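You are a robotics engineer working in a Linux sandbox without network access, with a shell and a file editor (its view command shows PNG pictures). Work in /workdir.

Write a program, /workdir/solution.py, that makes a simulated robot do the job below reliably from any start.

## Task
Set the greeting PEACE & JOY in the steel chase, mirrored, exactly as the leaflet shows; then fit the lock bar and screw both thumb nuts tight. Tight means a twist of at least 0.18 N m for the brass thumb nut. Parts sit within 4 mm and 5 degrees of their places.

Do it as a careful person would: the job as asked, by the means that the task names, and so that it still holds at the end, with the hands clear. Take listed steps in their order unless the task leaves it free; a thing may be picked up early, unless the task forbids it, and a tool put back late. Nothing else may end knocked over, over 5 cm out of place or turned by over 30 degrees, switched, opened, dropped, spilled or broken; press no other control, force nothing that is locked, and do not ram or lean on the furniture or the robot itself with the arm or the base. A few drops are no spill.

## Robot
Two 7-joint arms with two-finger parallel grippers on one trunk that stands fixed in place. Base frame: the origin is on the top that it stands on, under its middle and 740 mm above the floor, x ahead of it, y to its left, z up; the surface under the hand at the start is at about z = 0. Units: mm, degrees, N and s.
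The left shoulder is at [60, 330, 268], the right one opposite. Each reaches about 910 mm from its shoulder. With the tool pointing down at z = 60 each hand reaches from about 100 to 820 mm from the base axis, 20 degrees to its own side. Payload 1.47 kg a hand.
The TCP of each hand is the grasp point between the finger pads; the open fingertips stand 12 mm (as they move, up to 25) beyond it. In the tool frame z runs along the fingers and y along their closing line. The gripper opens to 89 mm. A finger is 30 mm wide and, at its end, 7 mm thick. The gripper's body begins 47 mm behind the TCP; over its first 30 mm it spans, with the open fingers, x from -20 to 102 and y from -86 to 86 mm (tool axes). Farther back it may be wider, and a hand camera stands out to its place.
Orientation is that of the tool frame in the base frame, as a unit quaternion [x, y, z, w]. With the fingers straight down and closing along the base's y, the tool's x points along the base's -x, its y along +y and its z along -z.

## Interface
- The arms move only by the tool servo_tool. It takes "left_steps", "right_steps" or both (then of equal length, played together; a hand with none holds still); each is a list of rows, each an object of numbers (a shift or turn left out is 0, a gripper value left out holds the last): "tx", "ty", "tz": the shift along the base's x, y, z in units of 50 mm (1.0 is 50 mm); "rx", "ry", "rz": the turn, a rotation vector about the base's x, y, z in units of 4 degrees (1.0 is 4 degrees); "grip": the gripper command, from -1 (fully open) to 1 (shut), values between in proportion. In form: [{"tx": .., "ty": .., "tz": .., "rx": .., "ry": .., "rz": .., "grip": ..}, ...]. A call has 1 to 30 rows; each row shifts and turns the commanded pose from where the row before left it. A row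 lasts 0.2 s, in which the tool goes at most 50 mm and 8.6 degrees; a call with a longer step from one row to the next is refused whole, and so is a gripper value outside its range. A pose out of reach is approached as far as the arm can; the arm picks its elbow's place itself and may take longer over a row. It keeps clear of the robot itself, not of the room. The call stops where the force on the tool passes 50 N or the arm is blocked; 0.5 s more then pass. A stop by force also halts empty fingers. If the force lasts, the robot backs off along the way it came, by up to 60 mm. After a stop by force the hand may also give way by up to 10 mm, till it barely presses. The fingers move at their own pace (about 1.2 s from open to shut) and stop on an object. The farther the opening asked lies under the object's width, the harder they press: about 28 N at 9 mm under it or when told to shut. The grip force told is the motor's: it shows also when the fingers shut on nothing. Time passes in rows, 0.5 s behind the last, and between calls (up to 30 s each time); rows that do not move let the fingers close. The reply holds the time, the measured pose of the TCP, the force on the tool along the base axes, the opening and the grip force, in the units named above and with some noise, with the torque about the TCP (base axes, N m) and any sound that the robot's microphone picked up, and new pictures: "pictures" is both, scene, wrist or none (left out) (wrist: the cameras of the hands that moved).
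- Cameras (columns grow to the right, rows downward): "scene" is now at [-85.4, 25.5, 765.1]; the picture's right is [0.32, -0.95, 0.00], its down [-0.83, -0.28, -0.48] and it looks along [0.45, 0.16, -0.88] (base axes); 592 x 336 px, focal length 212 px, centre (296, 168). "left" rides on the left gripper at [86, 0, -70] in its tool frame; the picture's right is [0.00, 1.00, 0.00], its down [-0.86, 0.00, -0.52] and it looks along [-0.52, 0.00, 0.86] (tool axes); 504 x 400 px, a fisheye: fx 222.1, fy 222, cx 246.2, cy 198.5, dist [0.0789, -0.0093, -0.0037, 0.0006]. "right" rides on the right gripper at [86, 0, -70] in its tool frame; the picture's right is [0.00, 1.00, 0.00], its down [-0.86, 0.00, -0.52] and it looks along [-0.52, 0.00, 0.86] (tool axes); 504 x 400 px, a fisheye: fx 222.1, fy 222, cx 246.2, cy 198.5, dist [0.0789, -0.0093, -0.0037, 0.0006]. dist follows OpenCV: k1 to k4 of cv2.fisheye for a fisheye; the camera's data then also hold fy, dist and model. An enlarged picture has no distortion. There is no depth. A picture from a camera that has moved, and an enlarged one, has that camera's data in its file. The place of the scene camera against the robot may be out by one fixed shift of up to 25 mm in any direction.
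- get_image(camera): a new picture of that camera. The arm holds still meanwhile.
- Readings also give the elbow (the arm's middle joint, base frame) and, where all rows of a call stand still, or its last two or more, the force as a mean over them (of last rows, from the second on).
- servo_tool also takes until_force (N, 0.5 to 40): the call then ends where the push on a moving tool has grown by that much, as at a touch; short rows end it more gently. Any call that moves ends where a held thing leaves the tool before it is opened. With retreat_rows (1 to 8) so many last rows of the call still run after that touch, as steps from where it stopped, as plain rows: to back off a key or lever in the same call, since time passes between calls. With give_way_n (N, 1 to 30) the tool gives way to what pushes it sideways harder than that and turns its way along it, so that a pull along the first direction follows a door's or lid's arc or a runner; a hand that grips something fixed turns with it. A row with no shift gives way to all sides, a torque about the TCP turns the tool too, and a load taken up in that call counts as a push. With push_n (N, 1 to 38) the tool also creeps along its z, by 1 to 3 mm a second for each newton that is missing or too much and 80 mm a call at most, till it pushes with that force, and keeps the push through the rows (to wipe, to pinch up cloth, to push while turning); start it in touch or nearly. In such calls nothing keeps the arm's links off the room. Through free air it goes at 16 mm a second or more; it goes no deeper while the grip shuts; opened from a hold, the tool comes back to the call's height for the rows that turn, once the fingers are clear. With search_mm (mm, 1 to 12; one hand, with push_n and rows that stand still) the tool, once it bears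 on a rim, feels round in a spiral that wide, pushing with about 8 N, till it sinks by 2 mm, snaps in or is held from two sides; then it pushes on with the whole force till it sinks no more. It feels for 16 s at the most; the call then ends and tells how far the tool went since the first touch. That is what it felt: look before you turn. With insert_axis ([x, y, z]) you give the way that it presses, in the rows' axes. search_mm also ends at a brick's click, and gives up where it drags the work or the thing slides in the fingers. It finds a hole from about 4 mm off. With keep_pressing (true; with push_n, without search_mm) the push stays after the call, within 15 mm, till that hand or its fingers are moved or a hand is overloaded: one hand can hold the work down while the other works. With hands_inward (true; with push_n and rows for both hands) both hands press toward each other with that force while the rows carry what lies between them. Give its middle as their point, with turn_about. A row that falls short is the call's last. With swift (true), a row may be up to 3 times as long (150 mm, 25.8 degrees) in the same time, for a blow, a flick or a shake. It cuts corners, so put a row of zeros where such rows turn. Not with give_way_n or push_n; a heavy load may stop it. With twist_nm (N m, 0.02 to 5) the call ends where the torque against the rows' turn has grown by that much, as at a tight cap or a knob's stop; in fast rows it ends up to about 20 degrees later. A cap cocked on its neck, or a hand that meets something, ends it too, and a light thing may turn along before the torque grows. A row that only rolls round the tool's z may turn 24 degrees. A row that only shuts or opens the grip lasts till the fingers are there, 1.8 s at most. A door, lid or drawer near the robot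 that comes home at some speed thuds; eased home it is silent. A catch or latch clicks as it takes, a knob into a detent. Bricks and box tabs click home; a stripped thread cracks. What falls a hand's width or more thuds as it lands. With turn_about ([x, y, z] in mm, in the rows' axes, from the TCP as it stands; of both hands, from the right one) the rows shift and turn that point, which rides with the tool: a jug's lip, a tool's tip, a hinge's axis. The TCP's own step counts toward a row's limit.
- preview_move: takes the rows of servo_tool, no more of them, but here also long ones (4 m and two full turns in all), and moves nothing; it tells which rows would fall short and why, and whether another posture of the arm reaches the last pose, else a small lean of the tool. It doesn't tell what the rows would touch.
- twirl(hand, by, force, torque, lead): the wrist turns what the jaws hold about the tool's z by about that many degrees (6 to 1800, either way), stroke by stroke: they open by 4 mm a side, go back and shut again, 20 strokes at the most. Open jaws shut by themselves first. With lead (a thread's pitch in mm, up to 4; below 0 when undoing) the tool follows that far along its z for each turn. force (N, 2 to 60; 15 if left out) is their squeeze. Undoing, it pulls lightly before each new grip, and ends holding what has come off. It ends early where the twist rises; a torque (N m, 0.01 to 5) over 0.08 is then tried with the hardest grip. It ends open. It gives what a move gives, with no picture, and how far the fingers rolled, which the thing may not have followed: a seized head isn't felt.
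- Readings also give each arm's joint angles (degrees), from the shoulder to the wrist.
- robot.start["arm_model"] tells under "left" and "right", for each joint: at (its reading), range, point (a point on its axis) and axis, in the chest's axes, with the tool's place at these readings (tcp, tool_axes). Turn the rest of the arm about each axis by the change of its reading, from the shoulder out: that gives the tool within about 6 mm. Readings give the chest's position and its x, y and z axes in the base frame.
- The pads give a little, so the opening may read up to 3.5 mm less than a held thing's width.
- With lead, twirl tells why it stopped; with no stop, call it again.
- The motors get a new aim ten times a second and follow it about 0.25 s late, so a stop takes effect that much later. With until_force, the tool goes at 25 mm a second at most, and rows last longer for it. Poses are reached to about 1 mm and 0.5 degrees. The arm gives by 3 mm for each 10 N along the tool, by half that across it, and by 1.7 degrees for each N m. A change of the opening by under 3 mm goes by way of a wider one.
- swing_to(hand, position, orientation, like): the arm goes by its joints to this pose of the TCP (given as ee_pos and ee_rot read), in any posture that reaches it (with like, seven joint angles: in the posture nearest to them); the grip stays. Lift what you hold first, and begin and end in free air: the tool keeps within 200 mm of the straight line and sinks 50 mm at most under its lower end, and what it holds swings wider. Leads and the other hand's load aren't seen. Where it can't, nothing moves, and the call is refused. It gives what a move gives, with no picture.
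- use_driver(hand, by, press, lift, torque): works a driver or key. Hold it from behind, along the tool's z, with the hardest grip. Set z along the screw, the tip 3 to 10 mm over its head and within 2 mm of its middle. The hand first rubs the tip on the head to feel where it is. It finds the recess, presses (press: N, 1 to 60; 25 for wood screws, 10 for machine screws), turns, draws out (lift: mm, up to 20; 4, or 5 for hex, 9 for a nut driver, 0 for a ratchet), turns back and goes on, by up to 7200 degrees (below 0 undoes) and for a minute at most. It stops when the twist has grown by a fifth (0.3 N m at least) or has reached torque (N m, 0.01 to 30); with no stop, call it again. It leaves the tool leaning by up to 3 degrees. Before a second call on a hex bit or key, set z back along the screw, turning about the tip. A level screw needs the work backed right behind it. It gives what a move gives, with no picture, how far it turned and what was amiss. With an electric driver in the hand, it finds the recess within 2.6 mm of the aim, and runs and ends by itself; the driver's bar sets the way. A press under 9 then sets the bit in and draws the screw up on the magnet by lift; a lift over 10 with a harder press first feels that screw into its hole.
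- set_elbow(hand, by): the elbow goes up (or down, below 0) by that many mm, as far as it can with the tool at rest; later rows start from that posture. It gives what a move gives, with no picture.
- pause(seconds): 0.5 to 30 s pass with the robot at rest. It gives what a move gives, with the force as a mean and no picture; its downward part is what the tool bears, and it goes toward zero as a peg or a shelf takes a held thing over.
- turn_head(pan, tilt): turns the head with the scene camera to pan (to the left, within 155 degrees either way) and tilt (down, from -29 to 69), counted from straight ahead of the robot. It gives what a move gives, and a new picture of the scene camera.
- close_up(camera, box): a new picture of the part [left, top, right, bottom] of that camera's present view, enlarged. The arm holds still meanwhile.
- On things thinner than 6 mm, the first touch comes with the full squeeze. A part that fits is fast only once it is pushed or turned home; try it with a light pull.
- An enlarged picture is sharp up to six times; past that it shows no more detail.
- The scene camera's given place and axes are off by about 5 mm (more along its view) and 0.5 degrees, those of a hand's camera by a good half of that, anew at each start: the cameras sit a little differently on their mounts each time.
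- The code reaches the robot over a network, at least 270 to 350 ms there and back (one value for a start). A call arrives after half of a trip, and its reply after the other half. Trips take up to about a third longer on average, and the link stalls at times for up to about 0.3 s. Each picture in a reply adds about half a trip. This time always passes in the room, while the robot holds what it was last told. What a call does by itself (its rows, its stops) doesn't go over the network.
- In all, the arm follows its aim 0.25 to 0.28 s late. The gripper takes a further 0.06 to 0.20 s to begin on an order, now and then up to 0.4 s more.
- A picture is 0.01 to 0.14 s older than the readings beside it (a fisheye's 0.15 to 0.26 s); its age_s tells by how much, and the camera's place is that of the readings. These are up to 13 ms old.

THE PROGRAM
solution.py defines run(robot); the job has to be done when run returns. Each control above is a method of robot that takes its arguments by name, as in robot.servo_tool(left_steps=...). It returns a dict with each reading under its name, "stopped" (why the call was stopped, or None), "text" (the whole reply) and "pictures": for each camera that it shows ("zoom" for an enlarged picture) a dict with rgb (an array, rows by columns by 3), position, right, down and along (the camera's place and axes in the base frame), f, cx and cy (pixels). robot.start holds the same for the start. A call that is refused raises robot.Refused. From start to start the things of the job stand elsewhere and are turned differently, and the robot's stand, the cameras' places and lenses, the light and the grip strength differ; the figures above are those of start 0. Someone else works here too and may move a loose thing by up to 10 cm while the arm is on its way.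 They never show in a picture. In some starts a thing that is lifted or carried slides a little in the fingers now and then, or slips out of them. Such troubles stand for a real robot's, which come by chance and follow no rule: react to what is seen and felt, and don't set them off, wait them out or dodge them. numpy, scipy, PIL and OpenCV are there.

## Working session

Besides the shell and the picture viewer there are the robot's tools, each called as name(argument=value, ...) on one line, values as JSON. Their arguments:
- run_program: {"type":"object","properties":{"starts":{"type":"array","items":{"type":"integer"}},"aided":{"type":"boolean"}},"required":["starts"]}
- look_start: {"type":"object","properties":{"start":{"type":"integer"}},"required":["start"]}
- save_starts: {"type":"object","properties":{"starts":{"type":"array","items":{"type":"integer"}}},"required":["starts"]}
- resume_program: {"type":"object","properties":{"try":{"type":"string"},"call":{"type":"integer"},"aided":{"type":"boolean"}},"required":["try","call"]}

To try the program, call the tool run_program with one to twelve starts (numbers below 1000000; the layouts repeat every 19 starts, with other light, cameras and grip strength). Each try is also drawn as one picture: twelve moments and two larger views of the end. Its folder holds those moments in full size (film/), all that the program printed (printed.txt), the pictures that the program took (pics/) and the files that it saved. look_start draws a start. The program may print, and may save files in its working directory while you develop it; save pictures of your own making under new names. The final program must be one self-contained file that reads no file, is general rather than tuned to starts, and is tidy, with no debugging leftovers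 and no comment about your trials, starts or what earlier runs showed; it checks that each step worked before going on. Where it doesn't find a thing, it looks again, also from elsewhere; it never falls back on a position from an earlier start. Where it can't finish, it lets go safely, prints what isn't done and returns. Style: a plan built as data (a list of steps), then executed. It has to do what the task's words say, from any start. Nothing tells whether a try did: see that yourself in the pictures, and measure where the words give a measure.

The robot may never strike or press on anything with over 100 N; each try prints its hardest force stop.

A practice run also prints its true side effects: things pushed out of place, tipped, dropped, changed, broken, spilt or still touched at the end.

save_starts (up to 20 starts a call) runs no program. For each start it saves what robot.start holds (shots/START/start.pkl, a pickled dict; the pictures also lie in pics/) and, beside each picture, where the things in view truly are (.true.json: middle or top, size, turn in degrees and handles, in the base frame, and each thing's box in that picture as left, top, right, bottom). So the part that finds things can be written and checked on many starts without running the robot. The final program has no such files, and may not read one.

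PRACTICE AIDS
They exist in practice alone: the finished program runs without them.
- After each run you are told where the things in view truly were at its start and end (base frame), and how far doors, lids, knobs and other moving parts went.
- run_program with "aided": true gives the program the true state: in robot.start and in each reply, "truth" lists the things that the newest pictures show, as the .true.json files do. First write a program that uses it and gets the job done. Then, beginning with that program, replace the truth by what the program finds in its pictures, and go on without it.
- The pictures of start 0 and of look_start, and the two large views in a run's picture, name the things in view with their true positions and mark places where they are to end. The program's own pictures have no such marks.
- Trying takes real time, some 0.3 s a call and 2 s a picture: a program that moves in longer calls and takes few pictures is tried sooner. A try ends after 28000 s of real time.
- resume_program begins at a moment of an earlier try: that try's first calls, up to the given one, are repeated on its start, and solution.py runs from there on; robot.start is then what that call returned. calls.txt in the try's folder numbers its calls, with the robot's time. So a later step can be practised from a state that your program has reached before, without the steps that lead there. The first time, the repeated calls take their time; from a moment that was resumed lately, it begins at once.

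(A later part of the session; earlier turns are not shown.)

run_program(starts=[112,113,114,115,116,117,118])

```text
start 112: the program ran to its end; ended at 1316 s after 714 calls; force stops 0; side effects: none; picture: runs/030_start112/film.png
truly, at the start (base frame, mm): steel type chase middle [288.0, 255.0, 16.0], turned -83.0 degrees; red star type middle [139.0, 4.0, 12.0], turned -113.0 degrees; letter e type middle [148.0, 463.0, 12.0], turned -106.0 degrees; letter c type middle [462.0, 73.0, 12.0], turned -83.0 degrees; letter a type middle [361.0, 541.0, 12.0], turned -89.0 degrees; letter e type middle [324.0, -28.0, 12.0], turned -102.0 degrees; letter p type middle [271.0, 446.0, 12.0], turned -109.0 degrees; red star type middle [422.0, 563.0, 12.0], turned -56.0 degrees; grey spacer middle [388.0, 454.0, 10.0], turned -114.0 degrees; green tree type middle [386.0, -21.0, 12.0], turned -56.0 degrees; letter y type middle [129.0, 400.0, 12.0], turned -98.0 degrees; letter o type middle [131.0, 206.0, 12.0], turned -134.0 degrees; letter j type middle [297.0, 519.0, 12.0], turned -90.0 degrees; ampersand type middle [287.0, 71.0, 12.0], turned -94.0 degrees; grey spacer middle [350.0, 92.0, 10.0], turned -81.0 degrees; alloy lock bar middle [417.0, 317.0, 6.0], turned -15.0 degrees
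truly, at the end (base frame, mm): steel type chase middle [288.0, 254.0, 16.0], turned -83.0 degrees; red star type middle [306.0, 347.0, 20.0], turned -83.0 degrees; letter e type middle [318.0, 239.0, 20.0], turned -83.0 degrees; letter c type middle [312.0, 296.0, 20.0], turned -83.0 degrees; letter a type middle [315.0, 266.0, 20.0], turned -83.0 degrees; letter e type middle [308.0, 321.0, 20.0], turned -83.0 degrees; letter p type middle [321.0, 215.0, 20.0], turned -83.0 degrees; red star type middle [325.0, 188.0, 20.0], turned -83.0 degrees; grey spacer middle [269.0, 179.0, 18.0], turned -83.0 degrees; green tree type middle [252.0, 317.0, 20.0], turned -83.0 degrees; letter y type middle [255.0, 290.0, 20.0], turned -83.0 degrees; letter o type middle [259.0, 260.0, 20.0], turned -83.0 degrees; letter j type middle [262.0, 236.0, 20.0], turned -83.0 degrees; ampersand type middle [264.0, 209.0, 20.0], turned -83.0 degrees; grey spacer middle [249.0, 343.0, 18.0], turned -83.0 degrees; alloy lock bar middle [300.0, 153.0, 14.0], turned -83.0 degrees
set O as block 4 of line 2: the O is not where it should be
Done: the greeting is set and locked.

start 113: the program ran to its end; ended at 1104 s after 614 calls; force stops 0; side effects: none; picture: runs/030_start113/film.png
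truly, at the start (base frame, mm): steel type chase middle [294.0, 270.0, 16.0], turned -80.0 degrees; red star type middle [165.0, 45.0, 12.0], turned -96.0 degrees; letter e type middle [275.0, 464.0, 12.0], turned -94.0 degrees; letter c type middle [416.0, 72.0, 12.0], turned -94.0 degrees; letter a type middle [358.0, 523.0, 12.0], turned -97.0 degrees; letter e type middle [247.0, -19.0, 12.0], turned -124.0 degrees; letter p type middle [335.0, 462.0, 12.0], turned -94.0 degrees; red star type middle [453.0, 551.0, 12.0], turned -99.0 degrees; grey spacer middle [402.0, 455.0, 10.0], turned -96.0 degrees; green tree type middle [374.0, -26.0, 12.0], turned -91.0 degrees; letter y type middle [201.0, 496.0, 12.0], turned -57.0 degrees; letter o type middle [228.0, 83.0, 12.0], turned -114.0 degrees; letter j type middle [230.0, 550.0, 12.0], turned -116.0 degrees; ampersand type middle [289.0, 65.0, 12.0], turned -93.0 degrees; grey spacer middle [362.0, 100.0, 10.0], turned -92.0 degrees; alloy lock bar middle [430.0, 355.0, 6.0], turned -3.0 degrees
truly, at the end (base frame, mm): steel type chase middle [294.0, 270.0, 16.0], turned -80.0 degrees; red star type middle [306.0, 363.0, 20.0], turned -80.0 degrees; letter e type middle [325.0, 256.0, 20.0], turned -80.0 degrees; letter c type middle [315.0, 313.0, 20.0], turned -80.0 degrees; letter a type middle [320.0, 284.0, 20.0], turned -80.0 degrees; letter e type middle [310.0, 337.0, 20.0], turned -80.0 degrees; letter p type middle [329.0, 233.0, 20.0], turned -80.0 degrees; red star type middle [334.0, 206.0, 20.0], turned -80.0 degrees; grey spacer middle [278.0, 194.0, 18.0], turned -80.0 degrees; green tree type middle [255.0, 331.0, 20.0], turned -80.0 degrees; letter y type middle [259.0, 304.0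, 20.0], turned -80.0 degrees; letter o type middle [264.0, 274.0, 20.0], turned -80.0 degrees; letter j type middle [268.0, 250.0, 20.0], turned -80.0 degrees; ampersand type middle [273.0, 223.0, 20.0], turned -80.0 degrees; grey spacer middle [250.0, 356.0, 18.0], turned -80.0 degrees; alloy lock bar middle [312.0, 169.0, 14.0], turned -80.0 degrees
Done: the greeting is set and locked.

start 114: the program ran to its end; ended at 492 s after 372 calls; force stops 0; side effects: none; picture: runs/030_start114/film.png
truly, at the start (base frame, mm): steel type chase middle [274.0, 219.0, 16.0], turned -103.0 degrees; red star type middle [145.0, -51.0, 12.0], turned -89.0 degrees; letter e type middle [201.0, 441.0, 12.0], turned -64.0 degrees; letter c type middle [443.0, 72.0, 12.0], turned -87.0 degrees; letter a type middle [345.0, 487.0, 12.0], turned -87.0 degrees; letter e type middle [266.0, -79.0, 12.0], turned -91.0 degrees; letter p type middle [279.0, 410.0, 12.0], turned -136.0 degrees; red star type middle [539.0, 364.0, 12.0], turned -92.0 degrees; grey spacer middle [364.0, 399.0, 10.0], turned -91.0 degrees; green tree type middle [358.0, -60.0, 12.0], turned -52.0 degrees; letter y type middle [145.0, 384.0, 12.0], turned -84.0 degrees; letter o type middle [172.0, 24.0, 12.0], turned -65.0 degrees; letter j type middle [267.0, 462.0, 12.0], turned -82.0 degrees; ampersand type middle [282.0, 41.0, 12.0], turned -96.0 degrees; grey spacer middle [339.0, 19.0, 10.0], turned -76.0 degrees; alloy lock bar middle [423.0, 318.0, 6.0], turned 7.0 degrees
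truly, at the end (base frame, mm): steel type chase middle [274.0, 219.0, 16.0], turned -103.0 degrees; red star type middle [286.0, 144.0, 20.0], turned -103.0 degrees; letter e type middle [297.0, 195.0, 20.0], turned -102.0 degrees; letter c type middle [310.0, 251.0, 20.0], turned -102.0 degrees; letter a type middle [303.0, 222.0, 20.0], turned -102.0 degrees; letter e type middle [315.0, 275.0, 20.0], turned -103.0 degrees; letter p type middle [292.0, 172.0, 20.0], turned -102.0 degrees; red star type middle [321.0, 301.0, 20.0], turned -103.0 degrees; grey spacer middle [364.0, 399.0, 10.0], turned -91.0 degrees; green tree type middle [260.0, 290.0, 20.0], turned -102.0 degrees; letter y type middle [145.0, 384.0, 12.0], turned -84.0 degrees; letter o type middle [172.0, 24.0, 12.0], turned -65.0 degrees; letter j type middle [267.0, 462.0, 12.0], turned -82.0 degrees; ampersand type middle [282.0, 41.0, 12.0], turned -96.0 degrees; grey spacer middle [266.0, 316.0, 18.0], turned -103.0 degrees; alloy lock bar middle [423.0, 318.0, 6.0], turned 7.0 degrees
set Y as block 3 of line 2: neither hand can bring the Y to its place
set Y as block 3 of line 2: neither hand can bring the Y to its place
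set Y as block 3 of line 2: neither hand can bring the Y to its place
set Y as block 3 of line 2: neither hand can bring the Y to its place
set Y as block 3 of line 2: neither hand can bring the Y to its place
set Y as block 3 of line 2: neither hand can bring the Y to its place
set Y as block 3 of line 2: neither hand can bring the Y to its place
set Y as block 3 of line 2: neither hand can bring the Y to its place
set Y as block 3 of line 2: neither hand can bring the Y to its place
set Y as block 3 of line 2: neither hand can bring the Y to its place
Not done: set Y as block 3 of line 2; set O as block 4 of line 2; set J as block 5 of line 2; set & as block 6 of line 2; set spacer as block 7 of line 2; check both lines; put the lock bar on the studs; press the lock bar down; put the upper thumb nut on its stud; screw the upper thumb nut tight; put the lower thumb nut on its stud; screw the lower thumb nut tight; check the locked forme

start 115: the program ran to its end; ended at 1405 s after 801 calls; force stops 0; side effects: none; picture: runs/030_start115/film.png
truly, at the start (base frame, mm): steel type chase middle [243.0, 274.0, 16.0], turned -69.0 degrees; red star type middle [202.0, 12.0, 12.0], turned -110.0 degrees; letter e type middle [159.0, 448.0, 12.0], turned -87.0 degrees; letter c type middle [442.0, 42.0, 12.0], turned -75.0 degrees; letter a type middle [343.0, 559.0, 12.0], turned -107.0 degrees; letter e type middle [404.0, 104.0, 12.0], turned -117.0 degrees; letter p type middle [290.0, 452.0, 12.0], turned -75.0 degrees; red star type middle [359.0, 452.0, 12.0], turned -93.0 degrees; grey spacer middle [423.0, 451.0, 10.0], turned -61.0 degrees; green tree type middle [362.0, 45.0, 12.0], turned -82.0 degrees; letter y type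 middle [266.0, 561.0, 12.0], turned -86.0 degrees; letter o type middle [162.0, 99.0, 12.0], turned -103.0 degrees; letter j type middle [174.0, 514.0, 12.0], turned -80.0 degrees; ampersand type middle [274.0, 66.0, 12.0], turned -84.0 degrees; grey spacer middle [343.0, 100.0, 10.0], turned -64.0 degrees; alloy lock bar middle [390.0, 344.0, 6.0], turned 11.0 degrees
truly, at the end (base frame, mm): steel type chase middle [242.0, 274.0, 16.0], turned -69.0 degrees; red star type middle [237.0, 368.0, 20.0], turned -69.0 degrees; letter e type middle [276.0, 267.0, 20.0], turned -69.0 degrees; letter c type middle [255.0, 321.0, 20.0], turned -69.0 degrees; letter a type middle [266.0, 293.0, 20.0], turned -69.0 degrees; letter e type middle [246.0, 344.0, 20.0], turned -69.0 degrees; letter p type middle [284.0, 245.0, 20.0], turned -69.0 degrees; red star type middle [294.0, 219.0, 20.0], turned -69.0 degrees; grey spacer middle [242.0, 197.0, 18.0], turned -69.0 degrees; green tree type middle [192.0, 326.0, 20.0], turned -69.0 degrees; letter y type middle [202.0, 301.0, 20.0], turned -69.0 degrees; letter o type middle [212.0, 273.0, 20.0], turned -69.0 degrees; letter j type middle [221.0, 250.0, 20.0], turned -69.0 degrees; ampersand type middle [231.0, 225.0, 20.0], turned -69.0 degrees; grey spacer middle [183.0, 350.0, 18.0], turned -69.0 degrees; alloy lock bar middle [280.0, 180.0, 14.0], turned -69.0 degrees
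set A as block 4 of line 1: the A does not go in
set spacer as block 7 of line 2: the spacer slipped out of the fingers
set spacer as block 7 of line 2: the spacer is not where it should be
Done: the greeting is set and locked.

start 116: the program ran to its end; ended at 1234 s after 681 calls; force stops 0; side effects: none; picture: runs/030_start116/film.png
truly, at the start (base frame, mm): steel type chase middle [252.0, 268.0, 16.0], turned -61.0 degrees; red star type middle [209.0, 68.0, 12.0], turned -68.0 degrees; letter e type middle [234.0, 463.0, 12.0], turned -103.0 degrees; letter c type middle [422.0, 42.0, 12.0], turned -77.0 degrees; letter a type middle [352.0, 512.0, 12.0], turned -45.0 degrees; letter e type middle [203.0, -9.0, 12.0], turned -78.0 degrees; letter p type middle [307.0, 449.0, 12.0], turned -115.0 degrees; red star type middle [423.0, 497.0, 12.0], turned -101.0 degrees; grey spacer middle [401.0, 440.0, 10.0], turned -92.0 degrees; green tree type middle [451.0, 112.0, 12.0], turned -114.0 degrees; letter y type middle [217.0, 560.0, 12.0], turned -72.0 degrees; letter o type middle [127.0, 80.0, 12.0], turned -66.0 degrees; letter j type middle [291.0, 495.0, 12.0], turned -82.0 degrees; ampersand type middle [282.0, 80.0, 12.0], turned -108.0 degrees; grey spacer middle [364.0, 95.0, 10.0], turned -69.0 degrees; alloy lock bar middle [428.0, 343.0, 6.0], turned 20.0 degrees
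truly, at the end (base frame, mm): steel type chase middle [252.0, 268.0, 16.0], turned -61.0 degrees; red star type middle [311.0, 221.0, 20.0], turned -61.0 degrees; letter e type middle [246.0, 338.0, 20.0], turned -61.0 degrees; letter c type middle [258.0, 316.0, 20.0], turned -61.0 degrees; letter a type middle [272.0, 290.0, 20.0], turned -61.0 degrees; letter e type middle [286.0, 265.0, 20.0], turned -61.0 degrees; letter p type middle [298.0, 245.0, 20.0], turned -61.0 degrees; red star type middle [233.0, 361.0, 20.0], turned -61.0 degrees; grey spacer middle [262.0, 191.0, 18.0], turned -61.0 degrees; green tree type middle [195.0, 313.0, 20.0], turned -61.0 degrees; letter y type middle [208.0, 289.0, 20.0], turned -61.0 degrees; letter o type middle [222.0, 263.0, 20.0], turned -61.0 degrees; letter j type middle [235.0, 241.0, 20.0], turned -61.0 degrees; ampersand type middle [247.0, 218.0, 20.0], turned -61.0 degrees; grey spacer middle [182.0, 335.0, 18.0], turned -61.0 degrees; alloy lock bar middle [301.0, 179.0, 14.0], turned -61.0 degrees
set E as block 2 of line 1: the E is not where it should be
Done: the greeting is set and locked.

start 117: the program ran to its end; ended at 1196 s after 681 calls; force stops 0; side effects: none; picture: runs/030_start117/film.png
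truly, at the start (base frame, mm): steel type chase middle [277.0, 220.0, 16.0], turned -106.0 degrees; red star type middle [98.0, 83.0, 12.0], turned -104.0 degrees; letter e type middle [198.0, 396.0, 12.0], turned -96.0 degrees; letter c type middle [453.0, -5.0, 12.0], turned -91.0 degrees; letter a type middle [307.0, 508.0, 12.0], turned -80.0 degrees; letter e type middle [182.0, -23.0, 12.0], turned -120.0 degrees; letter p type middle [336.0, 411.0, 12.0], turned -67.0 degrees; red star type middle [402.0, 522.0, 12.0], turned -63.0 degrees; grey spacer middle [398.0, 409.0, 10.0], turned -105.0 degrees; green tree type middle [340.0, -44.0, 12.0], turned -85.0 degrees; letter y type middle [211.0, 456.0, 12.0], turned -97.0 degrees; letter o type middle [170.0, 38.0, 12.0], turned -123.0 degrees; letter j type middle [235.0, 502.0, 12.0], turned -106.0 degrees; ampersand type middle [278.0, 28.0, 12.0], turned -103.0 degrees; grey spacer middle [361.0, 36.0, 10.0], turned -92.0 degrees; alloy lock bar middle [430.0, 297.0, 6.0], turned -13.0 degrees
truly, at the end (base frame, mm): steel type chase middle [277.0, 220.0, 16.0], turned -106.0 degrees; red star type middle [284.0, 146.0, 20.0], turned -106.0 degrees; letter e type middle [299.0, 194.0, 20.0], turned -106.0 degrees; letter c type middle [315.0, 250.0, 20.0], turned -106.0 degrees; letter a type middle [307.0, 221.0, 20.0], turned -106.0 degrees; letter e type middle [322.0, 274.0, 20.0], turned -106.0 degrees; letter p type middle [292.0, 172.0, 20.0], turned -106.0 degrees; red star type middle [330.0, 299.0, 20.0], turned -106.0 degrees; grey spacer middle [276.0, 317.0, 18.0], turned -106.0 degrees; green tree type middle [269.0, 292.0, 20.0], turned -106.0 degrees; letter y type middle [260.0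, 266.0, 20.0], turned -106.0 degrees; letter o type middle [252.0, 238.0, 20.0], turned -106.0 degrees; letter j type middle [245.0, 214.0, 20.0], turned -106.0 degrees; ampersand type middle [238.0, 188.0, 20.0], turned -106.0 degrees; grey spacer middle [229.0, 159.0, 18.0], turned -106.0 degrees; alloy lock bar middle [249.0, 124.0, 14.0], turned -106.0 degrees
Done: the greeting is set and locked.

start 118: the program ran to its end; ended at 1155 s after 648 calls; force stops 0; side effects: none; picture: runs/030_start118/film.png
truly, at the start (base frame, mm): steel type chase middle [252.0, 167.0, 16.0], turned -84.0 degrees; red star type middle [183.0, -87.0, 12.0], turned -84.0 degrees; letter e type middle [76.0, 219.0, 12.0], turned -112.0 degrees; letter c type middle [426.0, 17.0, 12.0], turned -97.0 degrees; letter a type middle [354.0, 402.0, 12.0], turned -90.0 degrees; letter e type middle [241.0, -82.0, 12.0], turned -89.0 degrees; letter p type middle [284.0, 341.0, 12.0], turned -101.0 degrees; red star type middle [425.0, 405.0, 12.0], turned -59.0 degrees; grey spacer middle [359.0, 334.0, 10.0], turned -84.0 degrees; green tree type middle [360.0, -78.0, 12.0], turned -61.0 degrees; letter y type middle [177.0, 393.0, 12.0], turned -84.0 degrees; letter o type middle [82.0, 88.0, 12.0], turned -73.0 degrees; letter j type middle [271.0, 455.0, 12.0], turned -51.0 degrees; ampersand type middle [283.0, -21.0, 12.0], turned -65.0 degrees; grey spacer middle [364.0, -2.0, 10.0], turned -110.0 degrees; alloy lock bar middle [422.0, 284.0, 6.0], turned 2.0 degrees
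truly, at the end (base frame, mm): steel type chase middle [252.0, 167.0, 16.0], turned -84.0 degrees; red star type middle [288.0, 101.0, 20.0], turned -84.0 degrees; letter e type middle [282.0, 152.0, 20.0], turned -84.0 degrees; letter c type middle [276.0, 209.0, 20.0], turned -84.0 degrees; letter a type middle [279.0, 179.0, 20.0], turned -84.0 degrees; letter e type middle [273.0, 234.0, 20.0], turned -84.0 degrees; letter p type middle [285.0, 128.0, 20.0], turned -84.0 degrees; red star type middle [270.0, 260.0, 20.0], turned -84.0 degrees; grey spacer middle [231.0, 92.0, 18.0], turned -84.0 degrees; green tree type middle [216.0, 230.0, 20.0], turned -84.0 degrees; letter y type middle [219.0, 203.0, 20.0], turned -84.0 degrees; letter o type middle [222.0, 174.0, 20.0], turned -84.0 degrees; letter j type middle [225.0, 149.0, 20.0], turned -84.0 degrees; ampersand type middle [228.0, 122.0, 20.0], turned -84.0 degrees; grey spacer middle [213.0, 256.0, 18.0], turned -84.0 degrees; alloy lock bar middle [262.0, 66.0, 14.0], turned -85.0 degrees
Done: the greeting is set and locked.
```

View /workdir/runs/030_start114/film.png

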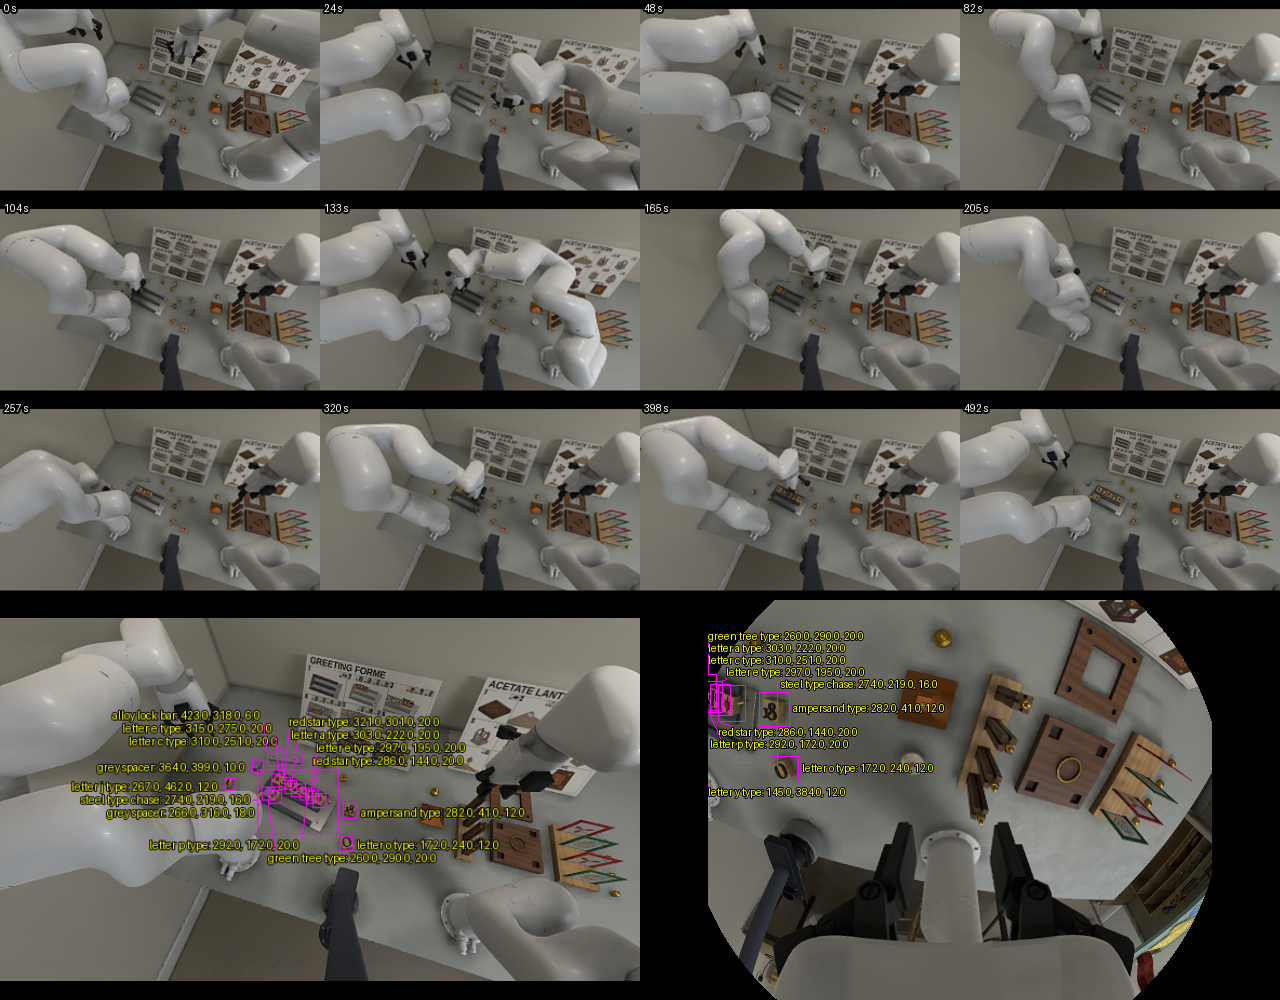

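```bash
cd /workdir && ls dev dev/src && cat dev/build.sh && ls runs/030_start114 && wc -l dev/src/*
```

```text
dev:
W.pkl
a.png
b.png
ba.py
ba_x.npy
base.py
build.sh
cam.py
debug.py
e1.py
e2.py
e3.py
e4.py
e5.py
e6.py
ed.py
final_v3.py
glyphs.json
kin.py
lay.png
lay.py
marg.py
mock.py
mont.py
q.py
q2.py
sc.png
sc2.png
sol.py
src
src_v1
src_v2a
src_v2b
src_v2c
src_v2d
src_v3
stats1.py
surv.py
t.py
t1.py
t10.py
t11.py
t12.py
t2.py
t3.py
t4.py
t5.py
t6.py
t7.py
t8.py
t9.py
vw.py
walls.py
x1.py
x2.py
x3.py
x4.py
x5.py
x6.py
x7.py

dev/src:
10_head.py
15_glyphs.py
20_geometry.py
30_shapes.py
40_vision.py
45_search.py
47_fallen.py
50_hand.py
60_bench.py
70_handling.py
80_job.py
#!/bin/bash
# -n: only dev/sol.py ; -f: final (no logging) ; default: with logging
cd /workdir/dev; cat src/*.py > sol.py; python3 -c "import sol" || exit 1
case "$1" in -n) ;; -f) cp sol.py ../solution.py;; *) cat sol.py debug.py $1 > ../solution.py;; esac
calls.txt
film
film.png
pics
printed.txt
solution.py
   52 dev/src/10_head.py
   59 dev/src/15_glyphs.py
  130 dev/src/20_geometry.py
  198 dev/src/30_shapes.py
  195 dev/src/40_vision.py
  255 dev/src/45_search.py
  150 dev/src/47_fallen.py
  236 dev/src/50_hand.py
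  331 dev/src/60_bench.py
  282 dev/src/70_handling.py
  266 dev/src/80_job.py
 2154 total
```

```bash
cd /workdir && cat dev/src/20_geometry.py dev/src/50_hand.py
```

```text
# ---------------------------------------------------------------------------------------------
# Geometry
# ---------------------------------------------------------------------------------------------

def frame(x=0.0, y=0.0, z=0.0, yaw=0.0, pitch=0.0, roll=0.0):
    """The pose at (x, y, z), turned about z, then about its own y, then about its own x."""
    pose = np.eye(4)
    pose[:3, :3] = Rotation.from_euler("ZYX", [yaw, pitch, roll], degrees=True).as_matrix()
    pose[:3, 3] = x, y, z
    return pose


def nudge(delta):
    """The pose given by a shift and a rotation vector."""
    pose = np.eye(4)
    pose[:3, :3] = cv2.Rodrigues(np.radians(delta[3:6]))[0]
    pose[:3, 3] = delta[:3]
    return pose


def shifted(pose, by):
    """The pose moved along the base axes."""
    moved = pose.copy()
    moved[:3, 3] += by
    return moved


def inverse(pose):
    return np.linalg.inv(pose)


def transform(pose, points):
    return np.asarray(points, float) @ pose[:3, :3].T + pose[:3, 3]


def wrapped(angle, period=360.0):
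    return (angle + period / 2) % period - period / 2


def heading(vector):
    return float(np.degrees(np.arctan2(vector[1], vector[0])))


def yaw_of(pose):
    return heading(pose[:, 0])


def lean_of(pose):
    """The angle between a pose's z axis and straight up."""
    return float(np.degrees(np.arccos(np.clip(pose[2, 2], -1, 1))))


def turn_between(start, end):
    """The rotation vector about the base axes that takes one pose's axes to the other's."""
    return Rotation.from_matrix(end[:3, :3] @ start[:3, :3].T).as_rotvec(degrees=True)


def apart(first, second):
    """The level distance between two poses."""
    return float(np.linalg.norm(first[:2, 3] - second[:2, 3]))


def around(point, reach):
    """The corners of a level square about a point."""
    return point[:2] - reach, point[:2] + reach


def unit(vectors):
    return vectors / (np.linalg.norm(vectors, axis=-1, keepdims=True) + 1e-12)


class Box:
    """A box between two corners of a frame."""

    def __init__(self, pose, low, high):
        self.pose, self.low, self.high = pose, np.array(low, float), np.array(high, float)
        self.into = inverse(pose)

    def at(self, pose):
        return Box(pose @ self.pose, self.low, self.high)

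    def distance(self, points):
        """Signed distances of points from the box."""
        local = transform(self.into, points)
        over = np.maximum(self.low - local, local - self.high)
        return np.linalg.norm(np.maximum(over, 0), axis=-1) + np.minimum(over.max(axis=-1), 0)

    def crossing(self, eye, points, margin=0.0):
        """At what share of the way from the eye to each point the box, grown by margin, begins."""
        start = transform(self.into, eye)
        along = transform(self.into, points) - start + 1e-9
        first, second = (self.low - margin - start) / along, (self.high + margin - start) / along
        enter = np.minimum(first, second).max(axis=-1)
        leave = np.maximum(first, second).min(axis=-1)
        return np.where((enter < leave) & (leave > 0), enter, np.inf)

    def hides(self, eye, points, margin):
        return self.crossing(eye, points, margin) < 1


class Post:
    """The room round an arm's foot that the robot keeps its hands out of; it widens upward."""

    def __init__(self, axis):
        self.axis = axis

    def distance(self, points):
        radius = np.interp(points[..., 2], (15, 60), (70, 86))
        return np.linalg.norm(points[..., :2] - self.axis, axis=-1) - radius


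# A box standing on each of its six faces, upright first, and the 24 turns that keep it square.
FACES_DOWN = [frame(), frame(pitch=90), frame(pitch=-90), frame(roll=90), frame(roll=-90),
              frame(roll=180)]
SQUARE_TURNS = [frame(yaw=yaw) @ face for face in FACES_DOWN for yaw in range(0, 360, 90)]


def fingertip(opening):
    """How far the fingertips stand beyond the TCP; they swing on 55 mm links."""
    return float(np.sqrt(55.0 ** 2 - (opening / 2 - 9.5) ** 2) - 29.8)


def finger_boxes(opening):
    """Each finger's plate and the rib on its back, in the tool frame."""
    tip, inner = fingertip(opening), opening / 2
    return [box for side in (frame(), frame(yaw=180)) for box in (
        Box(side, (-15.5, inner, tip - 60), (15.5, inner + 7, tip)),
        Box(side, (-10, inner + 7, tip - 60), (10, inner + 15, tip - 8)))]


# ---------------------------------------------------------------------------------------------
# The hands
# ---------------------------------------------------------------------------------------------

DOWN = frame(pitch=180)   # fingers straight down and closing along y, camera toward -x
FULL_OPENING, LOOKING_OPENING = 89.0, 49.0
WRIST_BEHIND = 247.0
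WIDE_BOX, FINGER_BOX = (150, 0, 342, 240), (170, 190, 322, 300)


class Setback(Exception):
    """Something went wrong that another attempt at the step may put right."""


@lru_cache(maxsize=None)
def hand_outline(opening):
    """Points on the hand in the tool frame, and the room that each of them needs."""
    tip, inner = fingertip(opening), opening / 2
    groups = (
        (np.linspace(-15, 15, 7), (inner, inner + 7), (tip, tip - 8, tip - 16), 0.8),
        (np.linspace(-10, 10, 4), (inner + 14,), (tip - 9, tip - 20), 0.0),
        ((-15, 15), (inner + 17, 55 + 0.35 * opening), (-45, -75), 6.0),
        ((-30, 30), (0, 25, 51), (-50, -150), 6.0),
        ((70, 86, 102), (0, 13), (-55, -90), 6.0),
        ((-45, 0, 45), (0, 45), (-170, -230, -290), 10.0),
    )
    rows = np.array([(x, side * y, z, room) for xs, ys, zs, room in groups
                     for x, y, z, side in product(xs, ys, zs, (1, -1))])
    return rows[:, :3], rows[:, 3]


def clearances(poses, opening, boxes, load=None):
    """The room to spare between the boxes and the hand with its load, at each of the poses."""
    outline, room = hand_outline(round(opening))
    if load:
        outline, room = np.vstack([outline, load.corners()]), np.r_[room, [3.0] * 8]
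    points = np.array([transform(pose, outline) for pose in poses])
    return np.min([(box.distance(points) - room).min(axis=1) for box in boxes], axis=0)


def clearance(poses, opening, boxes, load=None):
    return clearances(poses, opening, boxes, load).min()


def backed(pose, by):
    return pose @ frame(z=-by)


def as_row(shift, turn):
    values = np.r_[shift / 50.0, turn / 4.0].tolist()
    return dict(zip(("tx", "ty", "tz", "rx", "ry", "rz"), values))


class Hand:
    """One arm with its gripper and camera; readings is shared and always holds the newest."""

    def __init__(self, robot, side, readings):
        self.robot, self.side, self.readings = robot, side, readings
        self.base = np.array(robot.start["arm_model"][side]["point"][0][:2])
        self.post = Post(self.base)
        self.lens = robot.start["pictures"][side]
        self.mount = np.zeros(6)
        self.offsets = []
        self.load = None   # the part held, posed in the tool frame
        self.load_width = 0.0

    @property
    def pose(self):
        pose = frame(*self.readings[f"{self.side}_ee_pos"])
        pose[:3, :3] = Rotation.from_quat(self.readings[f"{self.side}_ee_rot"]).as_matrix()
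        return pose

    @property
    def opening(self):
        return self.readings[f"{self.side}_gripper_width"]

    @property
    def twist(self):
        """The last joint's angle, counted the same way round for both arms."""
        return self.readings[f"{self.side}_joint angles"][6] * (1 if self.side == "left" else -1)

    @property
    def is_low(self):
        return self.pose[2, 3] < 85

    def call(self, control, **arguments):
        reply = control(**arguments)
        self.readings.update(reply)
        return reply

    def servo(self, rows, **options):
        """Play rows, however many; returns why they were stopped, if they were."""
        for first in range(0, len(rows), 30):
            steps = {f"{self.side}_steps": rows[first:first + 30]}
            stopped = self.call(self.robot.servo_tool, **steps, **options)["stopped"]
            if stopped:
                return stopped
        return ""

    def rows(self, poses, stride, turn_stride=8.5):
        rows = []
        for start, end in zip([self.pose, *poses], poses):
            shift, turn = end[:3, 3] - start[:3, 3], turn_between(start, end)
            count = int(max(np.linalg.norm(shift) / stride, np.linalg.norm(turn) / turn_stride)) + 1
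            rows += [as_row(shift / count, turn / count)] * count
        return rows

    def check_load(self):
        if self.load and self.opening < self.load_width - 5:
            raise Setback(f"the {self.load.kind} slipped out of the fingers")

    def move(self, *poses, stride=48.0):
        """Go through the poses in free air, gently with a load."""
        stopped = self.servo(self.rows(poses, min(stride, 23.0) if self.load else stride))
        self.check_load()
        if "left the tool" in stopped and not self.load:
            stopped = self.servo(self.rows(poses, stride))
        if "blocked" in stopped:
            self.raise_elbow()
        if stopped or np.linalg.norm(self.pose[:3, 3] - poses[-1][:3, 3]) > 12:
            raise Setback(f"the {self.side} hand did not arrive: {stopped or 'out of reach'}")

    def settle(self, pose, within=0.4):
        """Take up what is left of the way to a pose."""
        for _ in range(3):
            if apart(self.pose, pose) > within or abs(self.pose[2, 3] - pose[2, 3]) > 1:
                self.move(pose, stride=10.0)

    def feel(self, pose, force=3.0, stride=2.0, **options):
        """Go slowly toward a pose; True if something was touched on the way."""
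        stopped = self.servo(self.rows([pose], stride), until_force=force, **options)
        self.check_load()
        return bool(stopped)

    def grip(self, opening):
        self.servo([{"grip": float(np.clip(1 - 2 * opening / FULL_OPENING, -1, 1))}])

    def raised(self, pose, by):
        """A pose so much higher, and as much farther out as keeps the hand off its own arm."""
        pose = shifted(pose, (0, 0, by))
        lack = max(5 - clearance([pose], LOOKING_OPENING, [self.post]), 0)
        return shifted(pose, (*lack * unit(pose[:2, 3] - self.base), 0))

    def hover(self, grasp):
        """The pose from which the hand takes a last look before it comes down to a grasp."""
        return self.raised(backed(grasp, 30), 60)

    def way_back(self, pose):
        """The poses by which the fingers leave things on the table: the way they came, then up."""
        return backed(pose, 15), self.raised(backed(pose, 30), 35)

    def draw_back(self):
        """Take the fingers up; toward the arm's own base where the other arm is in the way."""
        if self.is_low:
            clear, above = self.way_back(self.pose)
            if not self.reaches([clear, above]):
                above = shifted(above, (*-25 * unit(self.wrist(above)), 0))
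            self.move(clear, above, stride=25)

    def reaches(self, poses):
        """Whether the arm can go through the poses from where it is."""
        steps = {f"{self.side}_steps": self.rows(poses, np.inf, np.inf)}
        try:
            return "fall short" not in self.robot.preview_move(**steps)["text"]
        except self.robot.Refused:
            return False

    def polar(self, pose):
        """A pose as radius, bearing, height, spin, pitch and roll about the arm's own base.

        Spin is the yaw less the bearing; the wrist can turn to any spin short of a half turn.
        The present pose may lie beyond that; then the last joint tells on which side.
        """
        out = pose[:2, 3] - self.base
        yaw, pitch, roll = Rotation.from_matrix((pose @ DOWN)[:3, :3]).as_euler("ZYX", degrees=True)
        near = self.twist if np.array_equal(pose, self.pose) else 0.0
        spin = near + wrapped(yaw - heading(out) + 180 - near)
        return np.array([np.linalg.norm(out), heading(out), pose[2, 3], spin, pitch, roll])

    def posed(self, polar):
        radius, bearing, height, spin, pitch, roll = polar
        facing = frame(*self.base, height, bearing)
        return facing @ frame(radius, 0, 0, spin - 180, pitch, roll) @ DOWN

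    def arc(self, corners, fineness=1.0):
        """The poses on the way through polar corners, without the first."""
        poses = []
        for start, end in zip(corners, corners[1:]):
            radius, bearing, height, spin, pitch, roll = change = end - start
            length = np.linalg.norm([radius, np.radians(bearing) * max(start[0], end[0]), height])
            turn = np.linalg.norm([bearing + spin, pitch, roll])
            count = int(np.ceil(max(length / 44, turn / 7.9) * fineness - 1e-6))
            poses += [self.posed(start + change * (k + 1) / count) for k in range(count)]
        return poses

    def wrist(self, pose):
        return transform(pose, (0, 0, -WRIST_BEHIND))[:2] - self.base

    def wrist_radius(self, pose):
        return float(np.linalg.norm(self.wrist(pose)))

    def cramp(self, pose):
        """Above 1 where the wrist comes too near the body, or too near to being straight.

        The wrist straightens as the fingers point away from the arm's base, the sooner the lower.
        """
        radius = self.wrist_radius(pose)
        outward = np.degrees(np.arcsin(unit(self.wrist(pose)) @ pose[:2, 2]))
        return max(205 / radius, outward / (radius / 30 + max(pose[2, 3] - 30, 0) / 8))

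    def elbow_swing(self):
        """How far the elbow has swung out to a side."""
        x, y = unit(self.wrist(self.pose))
        return abs((self.readings[f"{self.side}_elbow"][:2] - self.base) @ (-y, x))

    def raise_elbow(self):
        self.call(self.robot.set_elbow, hand=self.side, by=200)

    def look(self, box):
        picture = self.robot.close_up(camera=self.side, box=list(box))["pictures"]["zoom"]
        tool = tool_behind(picture)
        self.offsets.append(self.pose[:3, 3] - tool[:3, 3])
        tool = shifted(tool, np.median(self.offsets, axis=0))
        return View(picture, tool, self.opening, self.mount)

    def look_at(self, point, radius):
        """An enlarged picture of what lies within a radius of a point."""
        x, y, z = transform(inverse(self.pose @ frame(*CAMERA_AT) @ CAMERA_AXES), point)
        angle = np.arctan2(np.hypot(x, y), z)
        bent = angle * np.polyval([*self.lens["dist"][::-1], 1], angle ** 2)
        middle = (self.lens["cx"], self.lens["cy"]) + self.lens["f"] * bent * unit(np.array([x, y]))
        half = self.lens["f"] * np.arctan2(radius, np.linalg.norm([x, y, z]))
        middle = np.clip(middle, half, np.array(self.lens["rgb"].shape[1::-1]) - half)
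        return self.look(np.r_[middle - half, middle + half].tolist())
```

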